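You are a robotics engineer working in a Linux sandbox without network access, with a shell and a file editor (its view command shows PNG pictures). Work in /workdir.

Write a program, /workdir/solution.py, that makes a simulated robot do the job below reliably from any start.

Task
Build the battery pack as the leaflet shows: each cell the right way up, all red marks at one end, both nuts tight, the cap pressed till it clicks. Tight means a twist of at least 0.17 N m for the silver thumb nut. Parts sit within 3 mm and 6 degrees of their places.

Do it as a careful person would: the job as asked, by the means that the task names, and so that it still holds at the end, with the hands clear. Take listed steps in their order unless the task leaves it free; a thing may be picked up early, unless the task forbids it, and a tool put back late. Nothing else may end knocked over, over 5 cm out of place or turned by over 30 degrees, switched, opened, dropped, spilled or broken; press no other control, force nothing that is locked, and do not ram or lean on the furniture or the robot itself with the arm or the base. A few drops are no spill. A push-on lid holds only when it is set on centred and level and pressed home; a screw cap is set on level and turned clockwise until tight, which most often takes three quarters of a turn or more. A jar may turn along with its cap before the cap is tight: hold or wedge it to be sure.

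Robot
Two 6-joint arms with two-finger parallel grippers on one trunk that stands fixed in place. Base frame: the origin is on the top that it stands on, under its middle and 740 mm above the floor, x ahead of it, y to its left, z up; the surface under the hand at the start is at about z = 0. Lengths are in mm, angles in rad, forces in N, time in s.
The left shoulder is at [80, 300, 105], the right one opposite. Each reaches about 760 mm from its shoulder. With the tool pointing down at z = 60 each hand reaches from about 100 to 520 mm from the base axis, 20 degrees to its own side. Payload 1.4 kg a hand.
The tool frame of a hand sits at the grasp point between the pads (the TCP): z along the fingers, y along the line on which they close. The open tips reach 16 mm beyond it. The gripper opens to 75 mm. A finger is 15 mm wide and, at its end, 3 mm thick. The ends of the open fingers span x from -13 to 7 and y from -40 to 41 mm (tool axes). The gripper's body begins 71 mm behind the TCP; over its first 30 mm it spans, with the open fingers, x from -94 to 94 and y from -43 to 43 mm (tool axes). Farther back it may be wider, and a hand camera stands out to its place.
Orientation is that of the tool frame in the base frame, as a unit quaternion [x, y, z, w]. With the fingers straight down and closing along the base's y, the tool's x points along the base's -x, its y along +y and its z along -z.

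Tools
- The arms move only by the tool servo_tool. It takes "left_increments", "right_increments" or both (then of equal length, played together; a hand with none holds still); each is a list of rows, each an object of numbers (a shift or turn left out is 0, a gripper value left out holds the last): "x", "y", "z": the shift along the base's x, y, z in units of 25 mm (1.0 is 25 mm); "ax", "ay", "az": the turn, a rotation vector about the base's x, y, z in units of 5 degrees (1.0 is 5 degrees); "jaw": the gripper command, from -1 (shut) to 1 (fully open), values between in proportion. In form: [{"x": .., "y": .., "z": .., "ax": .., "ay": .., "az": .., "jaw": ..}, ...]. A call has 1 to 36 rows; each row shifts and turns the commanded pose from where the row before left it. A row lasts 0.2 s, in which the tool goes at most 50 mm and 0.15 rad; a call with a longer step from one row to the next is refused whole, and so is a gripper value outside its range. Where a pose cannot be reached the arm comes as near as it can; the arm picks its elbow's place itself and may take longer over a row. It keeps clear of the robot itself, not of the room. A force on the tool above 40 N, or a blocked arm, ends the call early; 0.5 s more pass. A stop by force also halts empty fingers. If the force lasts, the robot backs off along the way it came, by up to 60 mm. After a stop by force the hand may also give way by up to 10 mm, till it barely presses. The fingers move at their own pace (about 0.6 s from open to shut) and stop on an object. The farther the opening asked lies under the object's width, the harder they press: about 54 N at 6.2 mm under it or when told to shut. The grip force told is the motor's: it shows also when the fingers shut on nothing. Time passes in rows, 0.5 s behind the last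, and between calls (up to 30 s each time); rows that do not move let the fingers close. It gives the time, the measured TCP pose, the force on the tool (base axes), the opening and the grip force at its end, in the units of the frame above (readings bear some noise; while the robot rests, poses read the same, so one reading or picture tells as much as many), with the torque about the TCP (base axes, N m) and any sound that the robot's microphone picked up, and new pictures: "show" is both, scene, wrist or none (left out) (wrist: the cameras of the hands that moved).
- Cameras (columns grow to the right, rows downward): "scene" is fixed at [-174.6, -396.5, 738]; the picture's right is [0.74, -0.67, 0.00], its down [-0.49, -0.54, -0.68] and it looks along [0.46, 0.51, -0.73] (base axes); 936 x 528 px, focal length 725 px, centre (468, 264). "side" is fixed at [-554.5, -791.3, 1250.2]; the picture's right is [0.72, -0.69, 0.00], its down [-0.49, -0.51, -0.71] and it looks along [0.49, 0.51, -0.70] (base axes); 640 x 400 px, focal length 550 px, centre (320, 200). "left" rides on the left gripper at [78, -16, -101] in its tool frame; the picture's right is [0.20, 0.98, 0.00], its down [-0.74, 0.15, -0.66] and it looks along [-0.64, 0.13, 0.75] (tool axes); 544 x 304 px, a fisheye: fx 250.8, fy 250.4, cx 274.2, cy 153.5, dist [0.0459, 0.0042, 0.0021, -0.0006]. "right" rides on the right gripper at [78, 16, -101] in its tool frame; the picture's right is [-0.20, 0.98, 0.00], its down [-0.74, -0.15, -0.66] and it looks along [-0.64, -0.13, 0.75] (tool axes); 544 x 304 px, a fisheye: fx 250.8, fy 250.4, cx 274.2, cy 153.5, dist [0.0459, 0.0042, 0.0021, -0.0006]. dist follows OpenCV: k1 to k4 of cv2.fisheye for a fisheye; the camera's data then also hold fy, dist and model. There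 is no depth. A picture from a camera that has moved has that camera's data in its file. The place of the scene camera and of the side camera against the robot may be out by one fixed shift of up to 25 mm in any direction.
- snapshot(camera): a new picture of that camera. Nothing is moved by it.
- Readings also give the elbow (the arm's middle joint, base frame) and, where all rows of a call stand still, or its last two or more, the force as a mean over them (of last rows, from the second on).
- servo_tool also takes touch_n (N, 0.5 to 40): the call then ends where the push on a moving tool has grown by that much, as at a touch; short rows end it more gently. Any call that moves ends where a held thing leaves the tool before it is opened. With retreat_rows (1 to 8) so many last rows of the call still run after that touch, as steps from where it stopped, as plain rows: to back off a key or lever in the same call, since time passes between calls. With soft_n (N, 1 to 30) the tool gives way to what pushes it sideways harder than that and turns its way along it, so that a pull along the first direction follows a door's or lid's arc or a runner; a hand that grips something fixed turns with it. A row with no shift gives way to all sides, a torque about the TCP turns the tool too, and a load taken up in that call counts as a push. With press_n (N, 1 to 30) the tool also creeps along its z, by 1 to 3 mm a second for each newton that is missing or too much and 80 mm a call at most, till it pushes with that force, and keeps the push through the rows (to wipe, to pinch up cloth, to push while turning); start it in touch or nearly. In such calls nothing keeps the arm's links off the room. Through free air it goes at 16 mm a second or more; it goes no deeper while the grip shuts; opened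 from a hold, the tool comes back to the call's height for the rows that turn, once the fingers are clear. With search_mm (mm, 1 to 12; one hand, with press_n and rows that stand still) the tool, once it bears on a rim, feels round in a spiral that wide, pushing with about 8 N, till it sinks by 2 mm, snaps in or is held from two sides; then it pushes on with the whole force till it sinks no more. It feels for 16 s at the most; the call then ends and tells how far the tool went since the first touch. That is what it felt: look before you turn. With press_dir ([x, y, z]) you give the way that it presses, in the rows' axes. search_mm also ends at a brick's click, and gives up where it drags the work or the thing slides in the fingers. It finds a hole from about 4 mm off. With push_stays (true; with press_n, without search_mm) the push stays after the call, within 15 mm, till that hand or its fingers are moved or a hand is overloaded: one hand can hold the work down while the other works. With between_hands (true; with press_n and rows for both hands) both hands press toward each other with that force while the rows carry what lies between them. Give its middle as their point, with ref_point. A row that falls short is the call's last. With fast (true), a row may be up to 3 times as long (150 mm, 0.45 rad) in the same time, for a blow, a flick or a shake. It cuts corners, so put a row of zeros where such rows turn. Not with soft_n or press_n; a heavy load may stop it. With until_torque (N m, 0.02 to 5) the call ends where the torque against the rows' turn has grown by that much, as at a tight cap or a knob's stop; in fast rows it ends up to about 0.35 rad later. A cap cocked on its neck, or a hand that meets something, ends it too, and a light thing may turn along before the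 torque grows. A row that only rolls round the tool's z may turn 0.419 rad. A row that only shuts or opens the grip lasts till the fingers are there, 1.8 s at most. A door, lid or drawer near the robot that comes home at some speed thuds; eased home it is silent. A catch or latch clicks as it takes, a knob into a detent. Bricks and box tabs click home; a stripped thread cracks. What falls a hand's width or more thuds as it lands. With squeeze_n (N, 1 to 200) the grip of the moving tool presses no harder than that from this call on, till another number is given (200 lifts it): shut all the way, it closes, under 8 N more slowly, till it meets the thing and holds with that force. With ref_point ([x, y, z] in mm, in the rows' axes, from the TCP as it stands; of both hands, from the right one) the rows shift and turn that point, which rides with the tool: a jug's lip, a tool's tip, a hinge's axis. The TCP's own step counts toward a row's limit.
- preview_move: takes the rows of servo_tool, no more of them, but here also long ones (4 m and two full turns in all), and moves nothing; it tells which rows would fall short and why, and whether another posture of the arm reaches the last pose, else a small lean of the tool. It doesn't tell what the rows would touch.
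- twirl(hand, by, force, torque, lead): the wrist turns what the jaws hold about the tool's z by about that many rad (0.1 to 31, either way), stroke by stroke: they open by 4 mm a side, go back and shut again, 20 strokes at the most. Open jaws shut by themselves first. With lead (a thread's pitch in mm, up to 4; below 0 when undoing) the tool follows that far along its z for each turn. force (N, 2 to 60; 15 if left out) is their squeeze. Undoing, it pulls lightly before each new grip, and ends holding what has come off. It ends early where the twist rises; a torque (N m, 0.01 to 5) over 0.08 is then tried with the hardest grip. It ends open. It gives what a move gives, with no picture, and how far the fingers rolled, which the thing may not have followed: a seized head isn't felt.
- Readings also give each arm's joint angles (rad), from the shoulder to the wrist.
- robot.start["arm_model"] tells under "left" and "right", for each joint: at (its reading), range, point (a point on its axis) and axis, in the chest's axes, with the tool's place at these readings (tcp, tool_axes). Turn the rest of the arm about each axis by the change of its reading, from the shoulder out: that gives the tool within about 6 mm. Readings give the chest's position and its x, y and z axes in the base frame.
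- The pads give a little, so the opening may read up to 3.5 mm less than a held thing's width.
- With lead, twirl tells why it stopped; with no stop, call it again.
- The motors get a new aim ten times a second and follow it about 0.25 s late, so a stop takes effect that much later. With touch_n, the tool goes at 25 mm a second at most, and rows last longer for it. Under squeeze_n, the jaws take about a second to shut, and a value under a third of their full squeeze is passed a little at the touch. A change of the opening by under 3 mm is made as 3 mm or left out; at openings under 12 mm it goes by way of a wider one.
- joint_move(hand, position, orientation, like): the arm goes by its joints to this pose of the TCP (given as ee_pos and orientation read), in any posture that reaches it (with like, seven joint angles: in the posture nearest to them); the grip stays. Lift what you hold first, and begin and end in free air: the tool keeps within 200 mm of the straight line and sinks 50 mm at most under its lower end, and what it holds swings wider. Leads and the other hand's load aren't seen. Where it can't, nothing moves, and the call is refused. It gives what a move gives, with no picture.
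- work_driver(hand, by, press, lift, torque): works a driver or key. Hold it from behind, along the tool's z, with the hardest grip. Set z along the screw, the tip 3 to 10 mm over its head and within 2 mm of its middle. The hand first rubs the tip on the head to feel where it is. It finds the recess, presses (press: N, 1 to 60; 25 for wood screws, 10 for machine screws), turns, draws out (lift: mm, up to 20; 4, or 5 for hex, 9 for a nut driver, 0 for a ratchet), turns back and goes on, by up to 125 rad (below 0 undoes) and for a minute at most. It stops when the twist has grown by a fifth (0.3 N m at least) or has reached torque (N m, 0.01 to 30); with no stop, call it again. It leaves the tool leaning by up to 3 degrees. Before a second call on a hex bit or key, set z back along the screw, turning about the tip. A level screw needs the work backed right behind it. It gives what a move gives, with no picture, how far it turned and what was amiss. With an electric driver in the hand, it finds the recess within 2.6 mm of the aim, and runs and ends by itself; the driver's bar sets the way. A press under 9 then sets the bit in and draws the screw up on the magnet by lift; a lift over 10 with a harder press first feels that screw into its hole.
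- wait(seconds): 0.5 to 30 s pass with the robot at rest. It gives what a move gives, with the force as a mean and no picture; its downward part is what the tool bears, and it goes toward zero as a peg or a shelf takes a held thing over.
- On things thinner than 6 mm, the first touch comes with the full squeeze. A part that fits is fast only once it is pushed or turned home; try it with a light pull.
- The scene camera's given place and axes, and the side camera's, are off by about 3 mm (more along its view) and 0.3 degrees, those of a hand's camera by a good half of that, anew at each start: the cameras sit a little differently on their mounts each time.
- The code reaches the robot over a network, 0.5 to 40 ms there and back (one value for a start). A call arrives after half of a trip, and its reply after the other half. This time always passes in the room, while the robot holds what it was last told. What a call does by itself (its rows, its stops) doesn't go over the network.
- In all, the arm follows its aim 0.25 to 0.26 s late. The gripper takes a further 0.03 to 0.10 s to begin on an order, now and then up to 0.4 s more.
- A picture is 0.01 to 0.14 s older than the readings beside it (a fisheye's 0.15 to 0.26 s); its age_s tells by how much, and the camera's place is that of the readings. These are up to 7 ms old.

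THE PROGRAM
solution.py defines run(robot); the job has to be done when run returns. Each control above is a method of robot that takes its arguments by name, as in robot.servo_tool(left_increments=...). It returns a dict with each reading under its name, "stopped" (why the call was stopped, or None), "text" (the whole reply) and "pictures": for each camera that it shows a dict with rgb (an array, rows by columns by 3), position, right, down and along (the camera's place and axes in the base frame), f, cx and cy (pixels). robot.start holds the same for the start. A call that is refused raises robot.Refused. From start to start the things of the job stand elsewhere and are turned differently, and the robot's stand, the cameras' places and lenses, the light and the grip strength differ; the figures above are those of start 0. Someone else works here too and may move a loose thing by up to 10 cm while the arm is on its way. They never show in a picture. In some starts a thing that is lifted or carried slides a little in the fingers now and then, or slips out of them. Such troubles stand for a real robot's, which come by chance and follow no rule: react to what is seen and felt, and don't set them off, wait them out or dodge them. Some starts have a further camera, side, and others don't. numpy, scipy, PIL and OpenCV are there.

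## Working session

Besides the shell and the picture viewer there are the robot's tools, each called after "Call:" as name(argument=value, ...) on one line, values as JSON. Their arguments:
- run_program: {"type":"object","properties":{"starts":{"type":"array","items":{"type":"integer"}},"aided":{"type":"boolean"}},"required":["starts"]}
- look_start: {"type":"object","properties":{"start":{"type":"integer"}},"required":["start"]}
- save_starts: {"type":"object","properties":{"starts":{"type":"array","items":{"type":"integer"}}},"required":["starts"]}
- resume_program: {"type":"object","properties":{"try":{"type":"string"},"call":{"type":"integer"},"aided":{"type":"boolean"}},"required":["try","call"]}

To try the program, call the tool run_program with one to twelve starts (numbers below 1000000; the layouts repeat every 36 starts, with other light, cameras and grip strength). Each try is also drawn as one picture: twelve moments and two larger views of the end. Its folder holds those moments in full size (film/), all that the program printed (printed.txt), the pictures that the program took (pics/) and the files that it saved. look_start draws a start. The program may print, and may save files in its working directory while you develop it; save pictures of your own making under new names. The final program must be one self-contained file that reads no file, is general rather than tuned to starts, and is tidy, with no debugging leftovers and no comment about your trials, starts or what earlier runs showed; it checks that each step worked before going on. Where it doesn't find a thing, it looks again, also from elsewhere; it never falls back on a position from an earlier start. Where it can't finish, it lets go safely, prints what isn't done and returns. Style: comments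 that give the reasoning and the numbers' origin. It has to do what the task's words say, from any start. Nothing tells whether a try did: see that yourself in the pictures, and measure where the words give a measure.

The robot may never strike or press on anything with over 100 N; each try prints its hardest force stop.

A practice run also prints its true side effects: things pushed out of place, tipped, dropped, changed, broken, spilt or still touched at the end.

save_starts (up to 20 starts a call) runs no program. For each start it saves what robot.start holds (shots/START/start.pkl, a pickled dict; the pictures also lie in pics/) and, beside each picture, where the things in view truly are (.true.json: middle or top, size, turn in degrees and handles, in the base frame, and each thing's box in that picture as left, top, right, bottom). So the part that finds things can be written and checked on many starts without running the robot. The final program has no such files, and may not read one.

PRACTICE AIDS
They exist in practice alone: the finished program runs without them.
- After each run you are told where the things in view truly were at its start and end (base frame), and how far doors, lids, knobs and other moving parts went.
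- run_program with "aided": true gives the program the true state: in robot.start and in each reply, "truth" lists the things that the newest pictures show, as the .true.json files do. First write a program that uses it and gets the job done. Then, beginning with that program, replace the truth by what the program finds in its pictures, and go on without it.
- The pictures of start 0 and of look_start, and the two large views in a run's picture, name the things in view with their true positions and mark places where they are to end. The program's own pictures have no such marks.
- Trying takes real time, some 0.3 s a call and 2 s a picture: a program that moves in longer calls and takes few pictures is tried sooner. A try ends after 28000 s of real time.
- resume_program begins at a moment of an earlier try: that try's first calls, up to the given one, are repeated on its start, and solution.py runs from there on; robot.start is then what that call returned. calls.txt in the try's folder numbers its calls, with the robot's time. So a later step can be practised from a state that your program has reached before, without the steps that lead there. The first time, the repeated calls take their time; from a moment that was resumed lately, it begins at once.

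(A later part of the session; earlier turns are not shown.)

```bash
cd /workdir; cat src/45_belief.py src/50_survey.py
```

```text
# ------------------------------------------------------------------ belief
# The joints are read at the motors. A link truly stands off its reading by a constant, by a sag
# under its load and by a wobble that changes as the arm moves. One Kalman filter holds these, the
# cameras' mounts and all parts, so that every picture betters all that it bears on.

WOBBLE = np.array([0.12, 0.12, 0.12, 0.15, 0.15, 0.15]) * DEG
ARM_BLOCKS = {"offset": np.full(6, 2 * DEG), "sag": np.array([0.01, 0.15, 0.2, 0.5, 0.5, 0.5]) * DEG,
              "wobble": WOBBLE, "mount": np.sqrt(np.diag(spread(1.5, 1.5, 1.5, 0.2, 0.2, 0.2)))}
FIT_FLOOR = spread(0.12, 0.12, 0.2, 0.15, 0.15, 0.1)      # what a fit is out by however good it is


class Thing:
    """A part. Its pose is given in its parent: the room (None), a hand, or the case."""

    def __init__(self, kind, M, slot):
        self.kind, self.pose, self.slot = kind, M, slot
        self.parent = self.place = None

    @property
    def shape(self):
        return SHAPES[self.kind]


class Belief:
    def __init__(self, start):
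        self.mounts = {hand: camera_mount(start, hand) for hand in HANDS}
        self.joints = {hand: read_joints(start, hand) for hand in HANDS}
        sigmas = np.tile(np.concatenate(list(ARM_BLOCKS.values())), 2)
        self.arms, self.cov = np.zeros(len(sigmas)), np.diag(sigmas ** 2)
        self.things, self.white = [], {}

    @staticmethod
    def block(hand, name):
        first = 6 * (len(ARM_BLOCKS) * HANDS.index(hand) + list(ARM_BLOCKS).index(name))
        return slice(first, first + 6)

    def error(self, hand, q):
        offset, sag, wobble = (self.arms[self.block(hand, name)] for name in ("offset", "sag", "wobble"))
        return offset + sag * gravity_torques(q, hand) + wobble

    def true_joints(self, hand, q=None):
        q = self.joints[hand] if q is None else q
        return q + self.error(hand, q)

    def mount(self, hand):
        return self.mounts[hand] @ exp(self.arms[self.block(hand, "mount")])

    def where(self, what):
        """The true pose of the room, a hand's tool or a thing."""
        if what is None:
            return np.eye(4)
        return fk(self.true_joints(what), what) if what in HANDS else self.where(what.parent) @ what.pose

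    def jacobian(self, what):
        """Its twist, in its own axes, for each unknown."""
        J = np.zeros((6, len(self.cov)))
        if what in HANDS:
            twists = joint_twists(self.true_joints(what), what)
            J[:, self.block(what, "offset")] = J[:, self.block(what, "wobble")] = twists
            J[:, self.block(what, "sag")] = twists * gravity_torques(self.joints[what], what)
        elif what is not None:
            J = adjoint(inv(what.pose)) @ self.jacobian(what.parent)
            J[:, what.slot] = np.eye(6)
        return J

    def camera_jacobian(self, hand):
        J = adjoint(inv(self.mount(hand))) @ self.jacobian(hand)
        J[:, self.block(hand, "mount")] = np.eye(6)
        return J

    def aim(self, view):
        """Tells a view where its camera and the robot stood."""
        joints = {hand: self.true_joints(hand, view.joints[hand]) for hand in HANDS}
        view.camera = fk(joints[view.hand], view.hand) @ self.mount(view.hand)
        view.robot = [body for hand in HANDS
                      for body in arm_solids(joints[hand], hand, view.widths[hand], hand != view.hand)]
        view.white = self.white.get(view.hand)

    def follow(self, joints):
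        """The arms have moved: each joint's wobble is forgotten over some degrees of its travel."""
        for hand in HANDS:
            travel = np.abs(joints[hand] - self.joints[hand])
            keep, rows = np.exp(-(travel + 0.3 * travel.max()) / (12 * DEG)), self.block(hand, "wobble")
            self.arms[rows] *= keep
            self.cov[rows] *= keep[:, None]
            self.cov[:, rows] *= keep
            self.cov[rows, rows] += np.diag((1 - keep ** 2) * WOBBLE ** 2)
        self.joints = dict(joints)

    def add(self, kind, M, cov):
        n = len(self.cov)
        self.cov = np.pad(self.cov, (0, 6))
        self.things.append(Thing(kind, M, slice(n, n + 6)))
        self.reset(self.things[-1], None, M, cov)
        return self.things[-1]

    def reset(self, thing, parent, M, cov):
        thing.parent, thing.pose = parent, M
        self.cov[thing.slot] = self.cov[:, thing.slot] = 0
        self.cov[thing.slot, thing.slot] = cov

    def shake(self, thing, cov):
        self.cov[thing.slot, thing.slot] += cov

    def hand_to(self, thing, parent, cov):
        """Gives a thing another parent where it stands."""
        M = inv(self.where(parent)) @ self.where(thing)
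        F = np.eye(len(self.cov))
        F[thing.slot] = self.jacobian(thing) - adjoint(inv(M)) @ self.jacobian(parent)
        self.cov = F @ self.cov @ F.T
        thing.parent, thing.pose = parent, M
        self.shake(thing, cov)

    def correct(self, step):
        self.arms = self.arms + step[:len(self.arms)]
        for thing in self.things:
            thing.pose = thing.pose @ exp(step[thing.slot])

    def learn(self, J, miss, sigmas):
        """Takes in that J times the unknowns' change is `miss`, give or take the sigmas."""
        gain = self.cov @ J.T @ np.linalg.inv(J @ self.cov @ J.T + np.diag(np.square(sigmas)))
        self.cov = self.cov - gain @ J @ self.cov
        self.cov = (self.cov + self.cov.T) / 2
        self.correct(gain @ miss)

    def rest(self, thing, z, sigma_z, sigma_tilt):
        """Takes in that a thing stands upright with its origin at this height."""
        M = self.where(thing)
        J = np.kron(np.eye(2), M[:3, :3]) @ self.jacobian(thing)
        self.learn(J[2:5], np.r_[z - M[2, 3], np.cross(M[:3, 2] * np.sign(M[2, 2]), EZ)[:2]],
                   (sigma_z, sigma_tilt * DEG, sigma_tilt * DEG))

    def bodies(self, but=()):
        return [(self.where(t), solid) for t in self.things if t not in but for solid in t.shape.solids]

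    def observe(self, view, thing, need=0.45):
        """Fits a thing in a view taken as the arms now stand, and takes the fit in if it is good."""
        self.aim(view)
        M = self.where(thing)
        J = self.jacobian(thing) - adjoint(inv(M) @ view.camera) @ self.camera_jacobian(view.hand)
        prior = J @ self.cov @ J.T + FIT_FLOOR
        fit = Fit([view], thing.shape, M, prior, self.bodies(but=[thing]))
        fit.good = fit.quality >= need and fit.count >= 14
        if fit.good:
            gain = self.cov @ J.T @ np.linalg.inv(prior)
            self.cov = self.cov - gain @ (prior - np.linalg.inv(np.linalg.inv(prior) + fit.information)) @ gain.T
            self.cov = (self.cov + self.cov.T) / 2
            self.correct(gain @ log(inv(M) @ fit.pose))
        return fit
# ------------------------------------------------------------------ survey

# The table as far as the arms reach it, in maps of 2 mm cells; a row is one x.
CELL = 2.0
MAP_X, MAP_Y = np.arange(-40, 680, CELL), np.arange(-720, 800, CELL)
MAP_XY = grid(MAP_X, MAP_Y).reshape(len(MAP_X), len(MAP_Y), 2)
IN_REACH = np.any([np.linalg.norm(MAP_XY - arm_base(hand)[:2], axis=-1) < 620 for hand in HANDS], 0)


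def map_window(view, reach=400):
    x, y = view.camera[:2, 3]
    return (slice(*np.searchsorted(MAP_X, (x - reach, x + reach))),
            slice(*np.searchsorted(MAP_Y, (y - reach, y + reach))))


def map_pixels(view, z):
    """The window of the map that a view covers, its pixels at height z, and how well each is seen."""
    window = map_window(view)
    xy = MAP_XY[window]
    points = np.concatenate([xy, np.full(xy.shape[:2] + (1,), z)], -1)
    uv = view.project(points)
    steep = unit(view.camera[:3, 3] - points)[..., 2]
    return window, uv, (sample(view.free(), uv) > 0.99) * view.inside(uv) * ramp(steep, 0.6, 1) ** 2


def matched_rays(views):
    """Pairs of sight lines to the same speck, found in the pictures laid flat on the table."""
    sift, found = cv2.SIFT_create(500, contrastThreshold=0.03), []
    for view in views:
        window, uv, seen = map_pixels(view, 10)
        flat = sample(cv2.cvtColor(view.rgb, cv2.COLOR_RGB2GRAY), uv)
        mask = cv2.erode((seen > 0).astype(np.uint8), np.ones((9, 9)))
        # Laid flat, all pictures are turned alike, so the specks need no angle.
        keys = [cv2.KeyPoint(*k, 0, 1, o) for *k, o in sorted({(*k.pt, k.size, k.octave)
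                                                               for k in sift.detect(flat, mask)})]
        keys, codes = sift.compute(flat, keys)
        if keys:
            at = np.array([k.pt for k in keys])[:, ::-1] * CELL + MAP_XY[window][0, 0]
            found.append((view, at, unit(codes), view.rays(view.project(np.c_[at, np.full(len(at), 10)]))))
    pairs = []
    for (a, at_a, code_a, rays_a), (b, at_b, code_b, rays_b) in itertools.combinations(found, 2):
        likeness = code_a @ code_b.T * (np.linalg.norm(at_a[:, None] - at_b, axis=2) < 70)
        best, ranked = likeness.argmax(1), np.sort(likeness, 1)
        good = (ranked[:, -1] > 0.88) & (likeness.argmax(0)[best] == np.arange(len(best)))
        good &= 1 - ranked[:, -1] < 0.6 * (1 - ranked[:, -2])
        pairs += [(views.index(a), views.index(b), rays_a[i], rays_b[best[i]]) for i in np.nonzero(good)[0]]
    return [np.array(column) for column in zip(*pairs)]


def calibrate(views, belief):
    """Finds the arms' errors, and each view's own, that make matched sight lines meet."""
    ia, ib, rays_a, rays_b = matched_rays(views)

    def misses(a, b, slack):
        ea, eb = a[ia, :3, 3], b[ib, :3, 3]
        ra, rb = np.einsum("nij,nj->ni", a[ia, :3, :3], rays_a), np.einsum("nij,nj->ni", b[ib, :3, :3], rays_b)
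        # Most specks are some 8 mm high. Another height only shifts the two along one line.
        gap = (ea + ra * (8 - ea[:, 2:]) / ra[:, 2:] - eb - rb * (8 - eb[:, 2:]) / rb[:, 2:])[:, :2]
        drift = ra[:, :2] / ra[:, 2:] - rb[:, :2] / rb[:, 2:]
        along = unit(drift)
        return np.r_[(gap[:, 0] * along[:, 1] - gap[:, 1] * along[:, 0]) / slack,
                     (gap * along).sum(1) / (slack + 10 * np.linalg.norm(drift, axis=1))]

    n, start = len(belief.arms), belief.arms.copy()
    prior = np.diag(np.r_[np.zeros(n), np.tile(1 / WOBBLE ** 2, len(views))])
    prior[:n, :n] = np.linalg.inv(belief.cov[:n, :n])
    x = np.zeros(len(prior))
    for slack in (16, 12, 9, 6, 4, 3, 2, 1.5, 1.5, 1.5, 1.5, 1.5):
        chain = np.zeros((len(views), 6, len(x)))
        for i, view in enumerate(views):
            own, wobble = slice(n + 6 * i, n + 6 * i + 6), belief.block(view.hand, "wobble")
            belief.arms = start + x[:n]
            belief.arms[wobble] = x[own]
            belief.joints = dict(view.joints)
            belief.aim(view)
            chain[i, :, :n] = belief.camera_jacobian(view.hand)[:, :n]
            chain[i, :, own], chain[i, :, wobble] = chain[i, :, wobble], 0
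        cameras = np.array([view.camera for view in views])
        miss, J = misses(cameras, cameras, slack), 0
        for k in range(6):
            moved = cameras @ exp(1e-5 * np.eye(6)[k])
            J = (J + (misses(moved, cameras, slack) - miss)[:, None] / 1e-5 * chain[np.tile(ia, 2), k]
                 + (misses(cameras, moved, slack) - miss)[:, None] / 1e-5 * chain[np.tile(ib, 2), k])
        weight = 1 / (1 + miss ** 2) ** 2
        information = (J.T * weight) @ J + prior
        x -= np.linalg.solve(information, (J.T * weight) @ miss + prior @ x)
    # One speck is in many pairs, so the result is less sure than their number says.
    belief.cov[:n, :n] = np.linalg.inv(0.1 * information + 0.9 * prior)[:n, :n]
    belief.arms = start + x[:n]


class Mosaics:
    """Colour grades of all survey pictures, laid on level planes and averaged."""

    def __init__(self, views):
        self.views, self.laid, self.maps = views, {}, {}

    def __call__(self, colour, z):
        if z not in self.laid:
            self.laid[z] = [map_pixels(view, z) for view in self.views]
        if (colour, z) not in self.maps:
            total, weight = np.zeros((2,) + MAP_XY.shape[:2], np.float32)
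            for view, (window, uv, seen) in zip(self.views, self.laid[z]):
                seen = seen * (0.15 if view.dazzled() else 1)
                total[window] += seen * sample(view.colour(colour), uv)
                weight[window] += seen
            self.maps[colour, z] = total / (weight + 1e-4)
        return self.maps[colour, z]


def boxes(*spans):
    return lambda x, y: np.any([(x0 <= x) & (x <= x1) & (y0 <= y) & (y <= y1) for x0, x1, y0, y1 in spans], 0)


def discs(r, *centres):
    return lambda x, y: np.any([np.hypot(x - cx, y - cy) <= r for cx, cy in centres or [(0, 0)]], 0)


def without(a, b):
    return lambda x, y: a(x, y) & ~b(x, y)


def border(half_x, half_y, gap=3, width=5):
    a, b = half_x + gap, half_y + gap
    return without(boxes((-a - width, a + width, -b - width, b + width)), boxes((-a, a, -b, b)))


MARKS = boxes((-68, -52, 13, 24), (-68, -52, -24, -13))
BETWEEN_MARKS = boxes((-68, -52, -8, 8), (-46, -36, -26, 26))
SLAB = without(boxes((-68, 68, -27, 27)), MARKS)
HOLES = discs(7, *CELL_HOLES)
WEB = without(SLAB, discs(11, *CELL_HOLES))
LYING = turn(y=np.pi / 2)

# How a part shows from above: its kind, its pose, the turn after which it looks the same, and clues.
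# A clue is a colour, a height, where that colour is, where it is not, and the step that counts in full.
LOOKS = (
    ("case", shift(), 360, (("red", 30, MARKS, BETWEEN_MARKS, 0.6), ("dark", 30, WEB, None, 1),
                            ("light", 30, WEB, HOLES, 0.25))),
    ("cover", shift(z=6), 360, (("red", 14, MARKS, BETWEEN_MARKS, 0.6), ("dark", 14, SLAB, None, 1),
                                ("brass", 22, boxes((-20, -4, -4, 4)), SLAB, 0.6))),
    ("board", shift(z=6), 360, (("red", 8, MARKS, BETWEEN_MARKS, 0.6), ("green", 8, SLAB, border(70, 29), 0.8))),
    ("frame", shift(z=4), 180, (("light", 8, WEB, HOLES, 0.6), ("pale", 8, WEB, None, 1))),
    ("red plate", shift(), 180, (("red", 8, boxes((-8, 8, -19, 19)), border(10, 22), 0.8),)),
    ("blue plate", shift(), 180, (("blue", 8, boxes((-20, 20, -19, 19)), None, 1),)),
    ("black plate", shift(), 180, (("black", 8, boxes((-7, 7, -18, 18)), border(10, 22), 0.7),
                                   ("brass", 8, discs(4), boxes((-6, 6, 7, 17), (-6, 6, -17, -7)), 0.4))),
    ("nut", shift(), 0, (("light", 8, without(discs(10), discs(5)), discs(2.5), 0.6),
                         ("light", 8, without(discs(10), discs(5)), without(discs(17), discs(13)), 0.5))),
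    ("cap", shift(), 180, (("orange", 8, boxes((-10, 10, -6, 6)), border(10, 6), 0.8),)),
    ("cell", shift(z=36), 0, (("red", 62, discs(9), without(discs(22), discs(15)), 0.7),)),
    ("cell", shift(z=14) @ LYING, 360, (("teal", 14, boxes((-32, 19, -8, 8)), border(32, 9), 0.8),
                                        ("red", 14, boxes((21, 32, -8, 8)), None, 0.8))),
    ("panel", shift(z=6), 180, (("yellow", 46, boxes((-44, 44, -2, 2)), border(45, 9), 0.6),)),
)


def candidates(mosaics, period, clues, most):
    """The best places and headings for a look, as (score, pose)."""
    def kernel(region, angle):
        axis = np.arange(-88, 88.1, 1.0)
        x, y = np.meshgrid(axis, axis, indexing="ij")
        c, s = np.cos(angle), np.sin(angle)
        mask = cv2.blur(region(c * x + s * y, c * y - s * x).astype(np.float32), (3, 3))[::2, ::2]
        return mask / mask.sum()

    best, best_angle = np.zeros((2,) + MAP_XY.shape[:2], np.float32)
    for angle in np.arange(0, max(period, 1), 9) * DEG:
        score = 1
        for colour, z, inside, outside, full in clues:
            k = kernel(inside, angle) - (kernel(outside, angle) if outside else 0)
            cut = 44 - np.abs(np.array(np.nonzero(k)) - 44).max()
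            k = k[cut:89 - cut, cut:89 - cut]
            score = score * np.clip(cv2.filter2D(mosaics(colour, z), -1, k) / full, 0.03, 1.2)
        best_angle[score > best] = angle
        best = np.maximum(best, score)
    best, out = best ** (1 / len(clues)) * IN_REACH, []
    for _ in range(most):
        at = np.unravel_index(best.argmax(), best.shape)
        if best[at] < 0.25:
            break
        out.append((float(best[at]), shift(*MAP_XY[at]) @ turn(z=best_angle[at])))
        cv2.circle(best, (int(at[1]), int(at[0])), 9, 0, -1)
    return out


def best_views(views, M, most):
    def merit(view):
        uv = view.project(carry(M, grid((-25, 0, 25), (-25, 0, 25), (10,))))
        return (np.mean(view.inside(uv) * sample(view.free(), uv)) ** 2 * (0.5 if view.dazzled() else 1)
                / np.linalg.norm(view.camera[:3, 3] - M[:3, 3]))
    return sorted(views, key=merit, reverse=True)[:most]


WOOD_TOP = 14       # the trays, racks and stands are about this high
COUNTS = {**dict.fromkeys(SHAPES, 1), "cell": 8, "panel": 2, "nut": 2}


def middle(kind, M):
    return carry(M, SHAPES[kind].solids[0].centre if kind != "cell" else np.zeros(3))


def detect(views, wanted, fixed):
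    """Kinds and poses of up to so many loose parts of each kind; `fixed` are bodies known to be there."""
    mosaics, fits, found = Mosaics(views), [], []
    for kind, rest, period, clues in LOOKS:
        for score, M in candidates(mosaics, period, clues, wanted[kind] + 5) if wanted[kind] else ():
            slab = SHAPES[kind].solids[0].radius > 60       # these may lie aslant on other things
            prior = spread(3, 3, 5, 7, 5, 5) if slab else spread(2, 2, 3, 4, 4, 5)
            fit = Fit(best_views(views, M, 4), SHAPES[kind], M @ rest, prior, fixed, 1.2)
            fits.append((fit.quality * np.sqrt(min(score, 1)), kind, fit.pose))
    bodies = list(fixed)
    for merit, kind, M in sorted(fits, key=lambda f: -f[0]):
        centre = middle(kind, M)
        taken = any(solid.distance(carry(inv(B), centre)) < 1.5 for B, solid in bodies)
        if merit > 0.33 and not taken and sum(k == kind for k, *_ in found) < wanted[kind]:
            found.append((kind, M, merit))
            bodies += [(M, solid) for solid in SHAPES[kind].solids]
    return found


def terrain(views, bodies):
    """A height for each cell of the map that all else than the parts is taken to stay under."""
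    table, wood, weight = np.zeros((3,) + MAP_XY.shape[:2], np.float32)
    under = np.zeros(MAP_XY.shape[:2], np.uint8)
    outlines = [carry(M, solid.corners) for M, solid in bodies]
    for corners in outlines:
        cells = (corners[:, :2] - MAP_XY[0, 0])[:, ::-1] / CELL
        cv2.fillConvexPoly(under, cv2.convexHull(np.rint(cells).astype(np.int32)), 1)
    for view in views:
        parts = np.zeros(view.rgb.shape[:2], np.uint8)
        for corners in outlines:
            uv = view.project((corners[:, None] + corners).reshape(-1, 3) / 2)
            if view.inside(uv, -20).any():
                cv2.fillConvexPoly(parts, cv2.convexHull(np.rint(uv).astype(np.int32)), 1)
        window, uv, seen = map_pixels(view, 4)
        seen = seen * (sample(cv2.dilate(parts, np.ones((7, 7))), uv) == 0) * (0.15 if view.dazzled() else 1)
        table[window] += seen * sample(view.colour("table"), uv)
        wood[window] += seen * sample(view.colour("wood"), uv)
        weight[window] += seen
    under = cv2.dilate(under, np.ones((7, 7))) > 0
    table, wood = table / (weight + 1e-3), wood / (weight + 1e-3)
    unknown = ((table + wood < 0.5) & ~under).astype(np.uint8)
    unknown = cv2.morphologyEx(unknown, cv2.MORPH_OPEN, np.ones((3, 3)))
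    # Pale paper passes for table, so a leaflet, far off and wide, is taken to fill all behind its front.
    far = cv2.morphologyEx(unknown * (MAP_XY[..., 0] > 470), cv2.MORPH_CLOSE, np.ones((5, 21)))
    front = cv2.morphologyEx(np.maximum.accumulate(far, 0), cv2.MORPH_OPEN, np.ones((1, 100)))
    unknown |= front
    # Things stand no taller than they look wide from several sides; the leaflet slopes at some 65 degrees.
    inward = cv2.distanceTransform(unknown, cv2.DIST_L2, 5) * CELL
    wooden = cv2.morphologyEx(((wood > 0.4) & ~under).astype(np.uint8), cv2.MORPH_OPEN, np.ones((2, 2)))
    return np.maximum(np.minimum(unknown * (8 + 2.4 * inward), 300), wooden * WOOD_TOP)
```

```bash
cd /workdir; cat src/60_motion.py src/70_scene.py; cat dev/harness.py dev/x1.py dev/sf.py dev/draw.py dev/t3.py
```

```text
# ------------------------------------------------------------------ motion

ROW_TIME = 0.2
ROW_SHIFT, ROW_TURN = 46, 0.14          # just under what a row may do
FULL_OPEN = 75


class Stuck(Exception):
    """A move or a step cannot go on as it was planned."""


def gap(bodies, points, limit=20.0):
    """The least distance from the bodies to the points, up to a limit."""
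    for M, solid in bodies:
        off = points - carry(M, solid.centre)
        near = points[np.einsum("ij,ij->i", off, off) < (solid.radius + max(limit, 0)) ** 2]
        if len(near):
            limit = min(limit, solid.distance((near - M[:3, 3]) @ M[:3, :3]).min())
    return limit


ARM_SKINS = {solid: solid.skin(9) for solid in
             [s for _, s in FINGERS + list(ARM_BODY)] + HAND_BODY + list(CAMERA_BOX.values())}


class Room:
    """What one arm has to keep clear of."""

    def __init__(self, arms, hand, but=()):
        belief, other = arms.belief, OTHER[hand]
        self.hand = hand
        clouds = [carry(belief.where(t), t.shape.skin) for t in belief.things if t not in but and t.parent != hand]
        near = arm_solids(belief.true_joints(other), other, arms.width(other))
        near.append((link_poses(belief.true_joints(hand), hand)[0], ARM_BODY[0][1]))
        clouds += [carry(M, ARM_SKINS[solid]) for M, solid in near] + [arms.mast]
        land = np.c_[MAP_XY[::2, ::2].reshape(-1, 2), arms.ground[::2, ::2].ravel()]
        self.wood = land[land[:, 2] == WOOD_TOP]
        self.hard = np.concatenate(clouds + [land[(land[:, 2] > 0) & (land[:, 2] != WOOD_TOP)]])

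    def clearance(self, q, width, load=(), wood=False):
        """The room left round the arm at true joints q; the fingertips may reach the table."""
        bodies = arm_solids(q, self.hand, width)[2:]
        tool = fk(q, self.hand)
        points = self.wood if wood else self.hard
        points = points[np.abs(points[:, :2] - tool[:2, 3]).max(1) < 330]
        tips = [b for b in bodies if b[1].corners[:, 2].max() == TIP]
        bulk = [b for b in bodies if b[1].corners[:, 2].max() != TIP]
        lowest = min(carry(M, solid.corners)[:, 2].min() for M, solid in bulk)
        # Far from the fingertips the shapes and their places are less sure, hence the 2 mm.
        return gap(tips + [(tool @ M, solid) for M, solid in load], points, min(gap(bulk, points), lowest + 4) - 2)


def eased(count):
    """Fractions of a way for so many rows, gentle at both ends."""
    t = np.arange(1, count + 1) / count
    return 0.35 * t + 0.65 * (0.5 - 0.5 * np.cos(np.pi * t))


class Arms:
    """Moves the two arms, to true poses, and keeps the belief in step with the readings."""

    def __init__(self, robot):
        self.robot, self.reply = robot, robot.start
        self.belief = Belief(robot.start)
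        self.aims = {hand: read_pose(robot.start, hand) for hand in HANDS}      # where the rows have left off
        self.ground = np.zeros(MAP_XY.shape[:2])
        # The scene camera's mast rises from the origin toward a knee under the camera.
        lean = unit(np.asarray(robot.start["pictures"]["scene"]["position"]) - (0, 0, 250))
        pole = [ring + (0, 0, 60) + t * lean for t in range(0, 500, 15) for ring, *_ in Shape.ring(0, 0, 0, 40, 14)]
        self.mast = np.concatenate([pole, prism(0, 0, 58, (0, 60), 16).skin(8)])

    def width(self, hand):
        return self.reply[hand + "_gripper_width"]

    def held(self, hand):
        return next((t for t in self.belief.things if t.parent == hand), None)

    def load(self, hand):
        thing = self.held(hand)
        return [(thing.pose, solid) for solid in thing.shape.solids] if thing else []

    def call(self, tool, **arguments):
        try:
            self.reply = getattr(self.robot, tool)(**arguments)
        except self.robot.Refused as refusal:
            raise Stuck(f"{tool} was refused: {refusal}") from refusal
        self.belief.follow({hand: read_joints(self.reply, hand) for hand in HANDS})
        return self.reply

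    def play(self, paths, widths=None, **options):
        """Runs poses, as the readings would give them, as rows. Returns why it stopped early, or None."""
        count = max(map(len, paths.values()))
        for first in range(0, count, 36):
            arguments = {}
            for hand, path in paths.items():
                rows = arguments[hand + "_increments"] = []
                for M in (list(path) + [path[-1]] * (count - len(path)))[first:first + 36]:
                    step = np.r_[(M - self.aims[hand])[:3, 3] / 25, rotvec(M @ inv(self.aims[hand])) / (5 * DEG)]
                    rows.append(dict(zip(("x", "y", "z", "ax", "ay", "az"), step.tolist())))
                    self.aims[hand] = M
                if hand in (widths or {}):
                    rows[0]["jaw"] = float(np.clip(2 * widths[hand] / FULL_OPEN - 1, -1, 1))
            reply = self.call("servo_tool", **arguments, **options)
            short = "out of reach" in reply["text"]
            for hand in paths:
                if reply["stopped"] or short or "press_n" in options or "soft_n" in options:
                    self.aims[hand] = read_pose(reply, hand)
            if reply["stopped"] or short:
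                return reply["stopped"] or "out of reach"
        return None

    def as_read(self, hand, M):
        """The joint readings at which the tool truly has this pose."""
        q = ik(M, hand)
        if joint_room(q) < -0.06:
            raise Stuck("a pose is out of reach")
        return q - self.belief.error(hand, q)

    def joint_rows(self, hand, postures, pace=1.0):
        knots = np.array([ik(self.aims[hand], hand)] + list(postures))
        knots[0] = self.belief.joints[hand] if np.isnan(knots[0]).any() else knots[0]
        fine = np.concatenate([np.linspace(a, b, 12, endpoint=False) for a, b in zip(knots, knots[1:])] + [knots[-1:]])
        poses = [fk(q, hand) for q in fine]
        effort = np.cumsum([0] + [max(np.linalg.norm((b - a)[:3, 3]) / ROW_SHIFT,
                                      np.linalg.norm(rotvec(b @ inv(a))) / ROW_TURN, 1e-6)
                                  for a, b in zip(poses, poses[1:])])
        at = effort[-1] * eased(int(1.42 * effort[-1] / pace) + 2)
        return [fk(q, hand) for q in np.stack([np.interp(at, effort, column) for column in fine.T], 1)]

    def route(self, hand, goal, width):
        """True postures that lead to a goal posture with room to spare."""
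        room, start, load = Room(self, hand), self.belief.true_joints(hand), self.load(hand)

        def clear(q):
            low = min([carry(fk(q, hand) @ M, s.corners)[:, 2].min() for M, s in load] + [fk(q, hand)[2, 3] - TIP])
            return min(room.clearance(q, width, load), low - WOOD_TOP + 12)

        def tightest(way, floor):
            least = 20
            for a, b in zip([start] + way, way):
                for q in np.linspace(a, b, int(np.abs(b - a) @ (24, 22, 20, 12, 10, 6)) + 2)[1:]:
                    # Near its ends a way need have no more room than they have.
                    ends = [c - 1.5 + 12 * np.abs(q - end).max() for end, c in ((start, first), (goal, last))]
                    least = min(least, clear(q) - min(12, *ends))
                    if least < floor:
                        return least
            return least

        def raised(q, by):
            return np.clip(q - by * np.array([0, 0.55, 0.45, 0, 0, 0]), Q_LOW + 0.1, Q_HIGH - 0.1)

        first, last = clear(start), clear(goal)
        ways = [[goal]] + [[raised(start, a), raised(goal, b), goal] for a, b in
                           ((0.15, 0.15), (0.35, 0.35), (0.35, 0), (0, 0.35), (0.6, 0.6))]
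        for _ in range(25):
            via = raised((start + goal) / 2, 0.4) + RNG.normal(0, 0.3, 6)
            ways.append([raised(start, 0.2), np.clip(via, Q_LOW + 0.1, Q_HIGH - 0.1), raised(goal, 0.2), goal])
        best, best_way = -7, None
        for way in ways:
            spare = tightest(way, best)
            if spare > best:
                best, best_way = spare, way
            if spare >= 0:
                break
        if best_way is None:
            raise Stuck("there is no free way for the arm")
        return best_way

    def travel(self, hand, goal, width=None):
        """Goes through free air to a true pose or posture."""
        goal = ik(goal, hand) if goal.ndim == 2 else goal
        if joint_room(goal) < -0.06:
            raise Stuck("a pose is out of reach")
        way = self.route(hand, goal, max(self.width(hand), width or 0))
        postures = [np.clip(q - self.belief.error(hand, q), Q_LOW + 0.01, Q_HIGH - 0.01) for q in way]
        stop = self.play({hand: self.joint_rows(hand, postures)}, None if width is None else {hand: width})
        if stop:
            raise Stuck(f"the {hand} arm stopped on its way: {stop}")

    def line(self, hand, goal, speed):
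        """Rows straight from where the rows left off to a pose in reading terms, at so many mm a second."""
        start = self.aims[hand]
        count = max(np.linalg.norm((goal - start)[:3, 3]) / (speed * ROW_TIME),
                    1.5 * np.linalg.norm(rotvec(goal @ inv(start))) / ROW_TURN)
        return [blend(start, goal, t) for t in eased(int(count) + 1)]

    def glide(self, hand, goal, speed=70, width=None, **options):
        """Goes straight to a true pose. Returns why it stopped early, or None."""
        rows = self.line(hand, fk(self.as_read(hand, goal), hand), speed)
        return self.play({hand: rows}, None if width is None else {hand: width}, **options)

    def settle(self, hand, goal, tolerance=0.6, tries=4):
        """Friction leaves the tool a millimetre or two off; a fading shiver of the joints halves that."""
        for _ in range(tries):
            now = self.belief.where(hand)
            miss = log(inv(now) @ goal)
            if np.linalg.norm(miss[:3]) < tolerance and np.linalg.norm(miss[3:]) < tolerance * DEG:
                break
            q = ik(self.aims[hand] @ exp(0.85 * miss), hand)
            if joint_room(q) < 0.012:
                break
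            shiver = np.array([0.7, -1, 1.3, 0, 0, 0]) + np.array([0, 0, 0, -1, 1, 1])
            self.play({hand: [fk(q + a * DEG * shiver, hand) for a in (0.5, -0.4, 0.3, -0.2, 0.1, 0)]})

    def jaws(self, hand, width, **options):
        self.play({hand: [self.aims[hand]] * 2}, {hand: width}, **options)
        return self.width(hand)

    def look(self, *hands):
        self.play({hand: [self.aims[hand]] for hand in hands}, show="wrist")
        views = [View(self.reply, hand) for hand in hands]
        for view in views:
            self.belief.aim(view)
        return views
# ----------------------------------------------------------- looking round

def parked(hand):
    return np.array([0.25 * SIDE[hand], -0.35, 0.1, 1.4, 0, 0])


def survey_postures(hand):
    """With the wrist bent so, the camera looks straight down from some 360 mm, past the shut fingers."""
    for bend, bases in ((-1, (10, 35, 62, -15, -42)), (1, (-62, -35, -10, 15, 42))):
        for i, base in enumerate(bases):
            shoulder, elbow = ((0.25, -0.2), (-0.1, 0.2))[i % 2]
            yield np.array([base * DEG, shoulder, elbow, 1.45, 0.72 * bend, 1.6 * bend + 0.2 * SIDE[hand]])


class Scene(Arms):
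    """Adds the finding of the parts."""

    def both(self, postures, **options):
        stop = self.play({hand: self.joint_rows(hand, [postures[hand]]) for hand in HANDS},
                         dict.fromkeys(HANDS, 0), **options)
        if stop:
            raise Stuck(f"the arms stopped while looking round: {stop}")

    def loose(self, kind=None):
        return [t for t in self.belief.things if t.parent is None and t.kind != "case" and kind in (None, t.kind)]

    def survey(self):
        """Looks over the whole table and finds all loose parts anew."""
        belief, views = self.belief, []
        high = np.array([0.2, -0.35, 1.45, 0, 0])
        if belief.white:
            for hand in HANDS:
                self.travel(hand, np.r_[0, high])
        else:
            self.both({hand: np.r_[belief.joints[hand][0], high] for hand in HANDS})
        for postures in zip(*map(survey_postures, HANDS)):
            self.both(dict(zip(HANDS, postures)))
            views += self.look(*HANDS)
        self.both({hand: parked(hand) for hand in HANDS})
        now = dict(belief.joints)
        if not belief.white:
            belief.white = {hand: table_colour([v for v in views if v.hand == hand]) for hand in HANDS}
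            calibrate(views, belief)
        else:
            calibrate(views, copy.deepcopy(belief))
        for view in views:
            view.maps.clear()
        for thing in self.loose():
            belief.things.remove(thing)
        wanted = {kind: n - sum(t.kind == kind for t in belief.things) for kind, n in COUNTS.items()}
        for kind, M, _ in detect(views, wanted, belief.bodies()):
            thing = belief.add(kind, M, spread(3, 3, 4, 4, 4, 3))
            if kind == "case":
                belief.rest(thing, 0, 0.2, 0.1)
        self.ground = terrain(views, belief.bodies())
        # The large parts, of known size, tell the arms' errors better than specks can.
        for view in views:
            belief.follow(view.joints)
            for thing in belief.things:
                if thing.kind in ("case", "frame", "cover") and view in best_views(views, belief.where(thing), 6):
                    belief.observe(view, thing, 0.6)
        belief.follow(now)
import pickle,os,sys,time,json,traceback
np.set_printoptions(precision=2,suppress=True,linewidth=170)
class Tap:
    """dev wrapper: counts calls, logs replies"""
    def __init__(s,robot,n=0): s._r=robot;s.start=robot.start;s.Refused=robot.Refused;s.n=n;s.f=open('trace.txt','w')
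    def __getattr__(s,name):
        def f(**k):
            r=getattr(s._r,name)(**k);s.n+=1
            extra=[l for l in r['text'].split('\n') if l.split(':')[0].split('_')[0] not in('t','left','right','chest position','chest axes') and 'joints allow' not in l and 'picture' not in l]
            hs=[h for h in HANDS if h+'_increments' in k or k.get('hand')==h]
            who='>'.join(fr.name for fr in traceback.extract_stack()[:-1] if fr.name not in('run','call','play','<module>') and 'solution' in fr.filename)
            s.f.write(f"{s.n} t{r.get('t')} {who} n{len(k.get(hs[0]+'_increments',[]))} { {a:b for a,b in k.items() if 'incr' not in a} or ''} "+' '.join(f"{h[0]}{np.round(r[h+'_ee_pos'],1).tolist()} F{np.round(r[h+'_contact_force']).astype(int).tolist()} w{r[h+'_gripper_width']}" for h in hs)+f" {r['stopped'] or ''} {' | '.join(extra)}\n");s.f.flush()
            return r
        return f
TAP=[None]
def note(*a):
    t=' '.join(str(x) for x in a);TAP[0].f.write('   # '+t+'\n');TAP[0].f.flush()
_observe=Belief.observe
def _obs(self,view,thing,*a,**k):
    self.aim(view);M0=self.where(thing);C0=view.camera;cov=self.cov.copy()
    J=self.jacobian(thing)-adjoint(inv(M0)@view.camera)@self.camera_jacobian(view.hand);prior=J@self.cov@J.T+FIT_FLOOR
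    bl=[(self.where(t),t.kind) for t in self.things if t is not thing]
    f=_observe(self,view,thing,*a,**k)
    if TAP[0] and 'survey' not in [fr.name for fr in traceback.extract_stack()]:
        d=log(inv(M0)@f.pose);os.makedirs('fits',exist_ok=True);n=TAP[0].n;i=len(os.listdir('fits'))
        note(f"fit{i} {view.hand[0]} {thing.kind} q{f.quality:.2f} n{f.count} {'ok' if f.good else 'BAD'} d{np.round(d[:3],1).tolist()} {np.round(d[3:]/DEG,1).tolist()} sd{np.round(np.sqrt(np.diag(prior))[:3],1).tolist()}")
        v={k:x for k,x in view.__dict__.items() if k not in('maps','robot','rgb')};v['camera']=C0;v['rgb']=cv2.imencode('.png',view.rgb)[1]
        pickle.dump(dict(v=v,kind=thing.kind,guess=M0,prior=prior,pose=f.pose,bl=bl,q=f.quality,n=n,held=thing.parent if thing.parent in HANDS else None,true={h:self.true_joints(h,view.joints[h]) for h in HANDS}),open(f'fits/{i:03d}.pkl','wb'))
    return f
Belief.observe=_obs
class _P(pickle.Pickler):
    def persistent_id(s,o):
        if isinstance(o,Tap): return 'robot'
class _U(pickle.Unpickler):
    def persistent_load(s,i): return TAP[0]
    def find_class(s,m,n): return globals()[n] if n in globals() and not m.startswith(('numpy','builtins','cv2')) else super().find_class(m,n)
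def keep(job,tag):
    import types
    m=sys.modules.setdefault(Belief.__module__,types.ModuleType(Belief.__module__))
    for k,v in list(globals().items()):
        if isinstance(v,type): setattr(m,k,v)
    st=dict(job.__dict__);st['reply']={k:v for k,v in st['reply'].items() if k!='pictures'};st['ground']=st['ground'].astype(np.float32)
    os.makedirs('keep',exist_ok=True);_P(open(f'keep/{TAP[0].n:04d}_{tag}.pkl','wb')).dump(st)
def begin(robot,cls):
    """fresh start, or the kept state named in /workdir/resume.txt if this is a resumed try"""
    if robot.start['t']<0.5: TAP[0]=Tap(robot);return cls(TAP[0]),False
    f=open('/workdir/resume.txt').read().strip();TAP[0]=Tap(robot,int(os.path.basename(f)[:4]))
    job=cls.__new__(cls);job.__dict__.update(_U(open(f,'rb')).load());return job,True
def run(robot):
    job,res=begin(robot,Scene);t=time.time()
    if not res: job.survey();keep(job,'survey')
    b=job.belief;print([t.kind[:3] for t in b.things],time.time()-t);seen={}
    for th in list(b.things):
        M=b.where(th);key=(th.kind,tilt(M)>.8)
        if seen.get(key,0)>=(2 if key==('cell',False) else 1): continue
        seen[key]=seen.get(key,0)+1
        c=middle(th.kind,M);hand=min(HANDS,key=lambda h:np.linalg.norm(arm_base(h)-c));az=np.arctan2(*(c-arm_base(hand))[1::-1]);top=carry(M,th.shape.corners)[:,2].max()
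        for roll,pitch,back in((0,10,55),(85,0,30),(-85,0,30),(0,38,45))[:4 if th.kind in('red plate','blue plate','black plate','cap','nut','cover','frame','board') else 2]:
            G=shift(c[0],c[1],top)@turn(z=az+roll*DEG)@turn(y=-pitch*DEG)@DOWN@shift(x=-15,z=-back-16);q=ik(G,hand)
            if joint_room(q)<.05 or Room(job,hand).clearance(q,60)<6: continue
            try: job.travel(hand,G,60)
            except Stuck as e: print(th.kind,e);continue
            b.observe(job.look(hand)[0],th,.35)
        if hand=='right' or th.kind=='case': job.travel(hand,parked(hand))
        elif c[1]<120: job.travel(hand,parked(hand))
    print(time.time()-t)
"""python3 dev/sf.py RUN[,RUN] [k=3 w=110 h=90 c=6 kind=.. raw=1] idx.. : refit and draw"""
import sys;sys.path[:0]=['/workdir/dev','/workdir']
from draw import *;from mont import mont
def loadfit(f):
    d=pickle.load(open(f,'rb'));v=View.__new__(View);v.__dict__.update(d['v']);v.rgb=cv2.imdecode(v.rgb,1);v.maps={}
    v.robot=[b for h in HANDS for b in arm_solids(d['true'][h],h,v.widths[h],h!=v.hand)];d['view']=v;d['blockers']=[(M,s) for M,k in d['bl'] for s in SHAPES[k].solids];return d
def refit(d): return Fit([d['view']],SHAPES[d['kind']],d['guess'],d['prior'],d['blockers'])
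if __name__=='__main__':
    o=dict(k=3,w=110,h=90,c=5,kind='',raw=0,n=40);idx=[]
    for a in sys.argv[2:]:
        if '=' in a: k,x=a.split('=');o[k]=x if k=='kind' else float(x)
        else: idx.append(int(a))
    ims=[]
    for run in sys.argv[1].split(','):
        for f in sorted(glob.glob(f'/workdir/runs/{run}/fits/*.pkl')):
            i=int(f[-7:-4])
            if idx and i not in idx: continue
            if not any(k in pickle.load(open(f,'rb'))['kind'] for k in o['kind'].split(',')): continue
            d=loadfit(f);ft=refit(d)
            if not ft.traces: print(i,'no traces');continue
            ims.append(showfit(ft,k=o['k'],size=(o['w'],o['h']),label=f"{run.split('start')[1]}/{i} {d['kind']}",raw=o['raw']))
    mont(ims[:int(o['n'])],'/workdir/v/a.png',int(o['c']),1)
from lib import *
def wire(im,proj,M,solid,col,k=1):
    H=ConvexHull(solid.corners);E=set()
    for s,eq,nb in zip(H.simplices,H.equations,H.neighbors):
        for i in range(3):
            if abs(H.equations[nb[i]][:3]@eq[:3])<.999: E.add(tuple(sorted(np.delete(s,i))))
    for a,b in E:
        P=carry(M,np.linspace(solid.corners[a],solid.corners[b],12));uv=(proj(P)+.5)*k-.5
        if np.abs(uv).max()<5000: cv2.polylines(im,[np.round(uv*8).astype(np.int32)],False,col,1,cv2.LINE_AA,3)
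COL=[(0,255,255),(0,255,0),(255,100,0),(255,0,255),(0,128,255),(255,255,0),(0,0,255)]
import pickle,json,glob,time
np.set_printoptions(precision=2,suppress=True,linewidth=170)
def truth(s):
    T={}
    for f in glob.glob(f'/workdir/shots/{s%36}/pics/*.true.json'):
        for t in json.load(open(f))['things']: T[(t['name'],tuple(t['centre']))]=t
    return list(T.values())
def showfit(f,i=0,k=3,size=(130,100),label='',raw=0):
    t=f.traces[i];t.lay(f.pose);o=sum(len(x.s) for x in f.traces[:i]);im=cv2.resize(t.view.rgb[...,::-1],None,fx=k,fy=k,interpolation=cv2.INTER_CUBIC)
    for j,(u,n) in enumerate(zip(t.uv,t.normal) if not raw else ()):
        w=f.weight[o+j];cv2.circle(im,tuple(np.round(((u+.5)*k-.5)*8).astype(int).tolist()),8,(0,255,0) if w>.4 else (0,255,255) if w>.15 else (255,0,255),-1,cv2.LINE_AA,3)
    c=(t.uv.min(0)+t.uv.max(0))/2*k;im=cv2.getRectSubPix(im,(int(size[0]*k),int(size[1]*k)),tuple(map(float,c)))
    cv2.putText(im,f'{label} q{f.quality:.2f} n{f.count}',(3,12),0,.42,(0,255,255));return im
import sys;sys.path[:0]=['/workdir/dev','/workdir']
from draw import *;from mont import mont
ims=[]
def load(s):
    lg=pickle.load(open(sorted(glob.glob(f'/workdir/runs/00[79]_start{s}/log.pkl')+glob.glob(f'/workdir/runs/010_start{s}/log.pkl'))[0],'rb'))
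    b=Belief(lg[0][1]);views=[View(r,h) for _,r in lg[2:] for h in HANDS]
    for v in views: b.aim(v)
    calibrate(views,b)
    for v in views: v.maps={}
    for h in HANDS: b.white[h]=table_colour([v for v in views if v.hand==h])
    for v in views: v.white=b.white[v.hand]
    return b,views
if __name__=='__main__':
  for s in map(int,sys.argv[1:]):
    t=time.time();b,views=load(s);found,fits=detect(views,COUNTS,[]);t1=time.time()-t
    H=terrain(views,[(M,x) for k,M,_ in found for x in SHAPES[k].solids]);o=''
    for k in COUNTS:
        q=[f[2] for f in found if f[0]==k];rej=[f[0] for f in fits if f[1]==k and not any(np.linalg.norm(middle(k,f[2])-middle(g[0],g[1]))<40 for g in found)]
        o+=f" {k[:3]} "+(f"{min(q):.2f}" if q else '-')+('' if len(q)==COUNTS[k] else f'[{len(q)}!]')+f"/{max(rej+[0]):.2f}"
    print(s,o.replace('0.','.'),f'{t1:.0f}s {time.time()-t:.0f}s')
    A=np.zeros(MAP_XY.shape[:2]+(3,));W=A[...,0]+1e-6
    for v in views:
        w,uv,seen=map_pixels(v,10);A[w]+=sample(v.balanced(),uv)*seen[...,None]*130;W[w]+=seen
    A=np.clip(A/W[...,None],0,255)[...,::-1].copy()
    for lv,c in((1,(0,200,0)),(30,(0,200,255)),(80,(0,0,255))):
        cv2.drawContours(A,cv2.findContours((H>lv).astype(np.uint8),cv2.RETR_LIST,cv2.CHAIN_APPROX_NONE)[0],-1,c,1)
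    for k,M,_ in found: wire(A,lambda P:((P[:,:2]-MAP_XY[0,0])/CELL)[:,::-1],M,SHAPES[k].solids[0],(255,255,0))
    ims.append(A.astype(np.uint8)[::-1,::-1][20:,60:660].copy())
  mont(ims,'/workdir/v/a.png',3,.9)
```

View /workdir/start0/pics/000_scene.png

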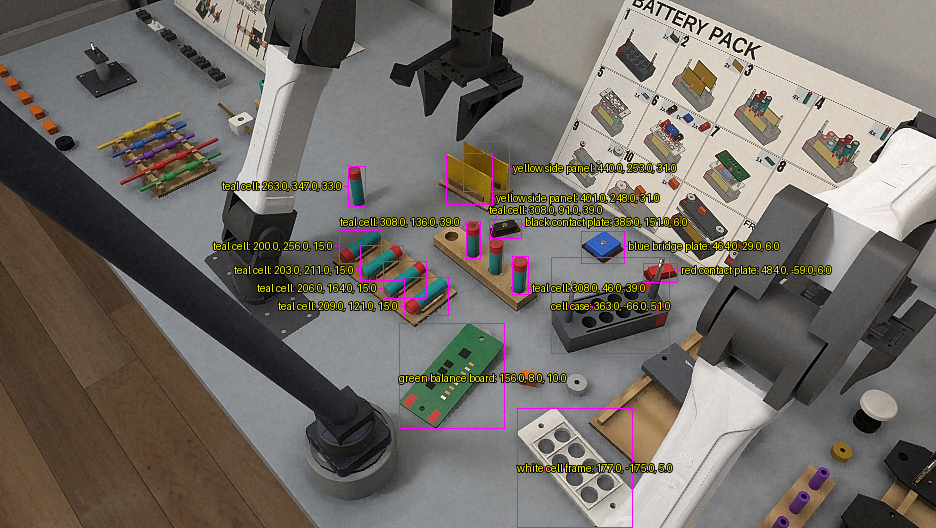

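```bash
cd /workdir; python3 dev/sf.py 009_start1,009_start3 kind=plate k=4 w=75 h=65 c=6 raw=1 n=24; cat runs/009_start1/trace.txt | grep '# fit' | head -60
```

```text
   # fit0 l nut q0.56 n58 ok d[1.1, 0.1, 5.2] [-2.5, -1.4, 0.1] sd[3.4, 3.7, 4.3]
   # fit1 l nut q0.77 n57 ok d[-1.3, -0.9, 0.0] [-0.1, 0.3, -0.1] sd[2.0, 2.1, 2.5]
   # fit2 l nut q0.68 n59 ok d[1.5, 0.9, 0.3] [0.2, -1.0, 0.1] sd[1.6, 2.4, 2.3]
   # fit3 r frame q0.79 n148 ok d[0.8, 5.5, -2.0] [0.2, -0.1, -0.0] sd[1.2, 2.2, 1.0]
   # fit4 r frame q0.87 n124 ok d[-1.0, 1.7, -0.3] [0.0, -0.1, -0.1] sd[1.1, 1.5, 0.8]
   # fit5 r frame q0.87 n139 ok d[0.6, 1.4, -0.4] [0.1, -0.1, -0.1] sd[1.2, 1.3, 0.7]
   # fit6 r cover q0.91 n175 ok d[-0.5, 0.4, -0.2] [0.1, -0.1, -0.1] sd[1.3, 1.4, 1.6]
   # fit7 r cover q0.87 n88 ok d[-0.8, 0.7, -0.1] [0.1, 0.1, -0.1] sd[1.2, 1.2, 1.2]
   # fit8 r cover q0.84 n117 ok d[-2.3, 0.6, -0.3] [0.1, 0.2, -0.2] sd[1.2, 1.2, 1.1]
   # fit9 r cover q0.94 n173 ok d[-0.0, 1.4, 0.1] [-0.0, -0.0, 0.0] sd[1.3, 2.1, 1.7]
   # fit10 r cap q0.66 n41 ok d[1.5, -0.3, 0.1] [-0.1, 1.3, -0.7] sd[3.3, 3.2, 4.1]
   # fit11 r cap q0.76 n41 ok d[-3.8, 0.8, 4.5] [3.1, 1.7, -0.4] sd[2.1, 1.4, 2.6]
   # fit12 l cell q0.74 n64 ok d[1.1, 0.8, 1.5] [-0.3, -0.8, 0.0] sd[3.4, 3.2, 4.2]
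   # fit13 l cell q0.59 n64 ok d[-1.2, -0.7, 0.7] [0.2, -0.1, -0.0] sd[1.8, 1.5, 2.4]
   # fit14 l cell q0.76 n64 ok d[-2.1, 0.4, 0.3] [0.6, 2.5, 0.2] sd[3.2, 3.2, 4.3]
   # fit15 l cell q0.70 n58 ok d[0.2, 1.4, -1.3] [-0.4, -0.3, 0.0] sd[1.8, 1.4, 1.9]
   # fit16 l panel q0.66 n90 ok d[-0.0, -2.2, 5.4] [-2.7, 0.2, -0.1] sd[3.4, 3.4, 4.4]
   # fit17 l panel q0.32 n85 BAD d[-0.5, -1.7, -1.0] [0.1, -0.5, 0.4] sd[1.6, 1.8, 1.8]
   # fit18 r board q0.73 n193 ok d[-0.3, -1.8, 7.2] [1.2, -0.1, -0.1] sd[3.2, 3.3, 4.1]
   # fit19 r board q0.74 n130 ok d[0.6, -0.5, 0.6] [-0.2, -0.0, 0.1] sd[1.3, 1.5, 1.1]
   # fit20 r board q0.85 n106 ok d[0.4, -0.5, 0.4] [-0.2, 0.1, -0.3] sd[1.2, 1.4, 1.0]
   # fit21 r board q0.75 n187 ok d[0.1, 0.4, 0.6] [0.2, 0.0, -0.0] sd[1.0, 1.5, 1.5]
   # fit22 r red plate q0.57 n72 ok d[-0.7, -1.5, 0.9] [5.8, 0.0, -0.9] sd[3.3, 3.3, 4.2]
   # fit23 r red plate q0.63 n64 ok d[-1.7, 3.4, 2.2] [1.2, 0.1, -0.5] sd[1.4, 2.1, 2.3]
   # fit24 r red plate q0.55 n68 ok d[1.4, -1.1, 2.1] [-0.8, -0.5, 0.1] sd[1.2, 1.5, 1.9]
   # fit25 l black plate q0.62 n43 ok d[1.1, -0.8, 2.5] [-0.8, -0.6, -0.8] sd[3.5, 3.7, 4.7]
   # fit26 l cell q0.39 n64 ok d[-0.8, 0.6, 3.4] [0.6, -0.0, 0.0] sd[3.3, 3.2, 4.2]
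   # fit27 l cell q0.36 n62 ok d[-0.2, 0.3, 1.5] [-0.2, -0.4, 0.0] sd[2.2, 1.4, 2.4]
   # fit28 l blue plate q0.54 n92 ok d[1.2, -3.1, -0.5] [0.8, 0.9, 0.5] sd[3.2, 3.4, 4.2]
   # fit29 l blue plate q0.53 n82 ok d[1.7, 3.1, 0.7] [1.3, 0.7, 0.2] sd[1.4, 1.8, 1.7]
   # fit30 l blue plate q0.63 n92 ok d[0.2, -1.1, 1.9] [-0.3, 0.5, 0.2] sd[1.2, 1.8, 1.9]
```

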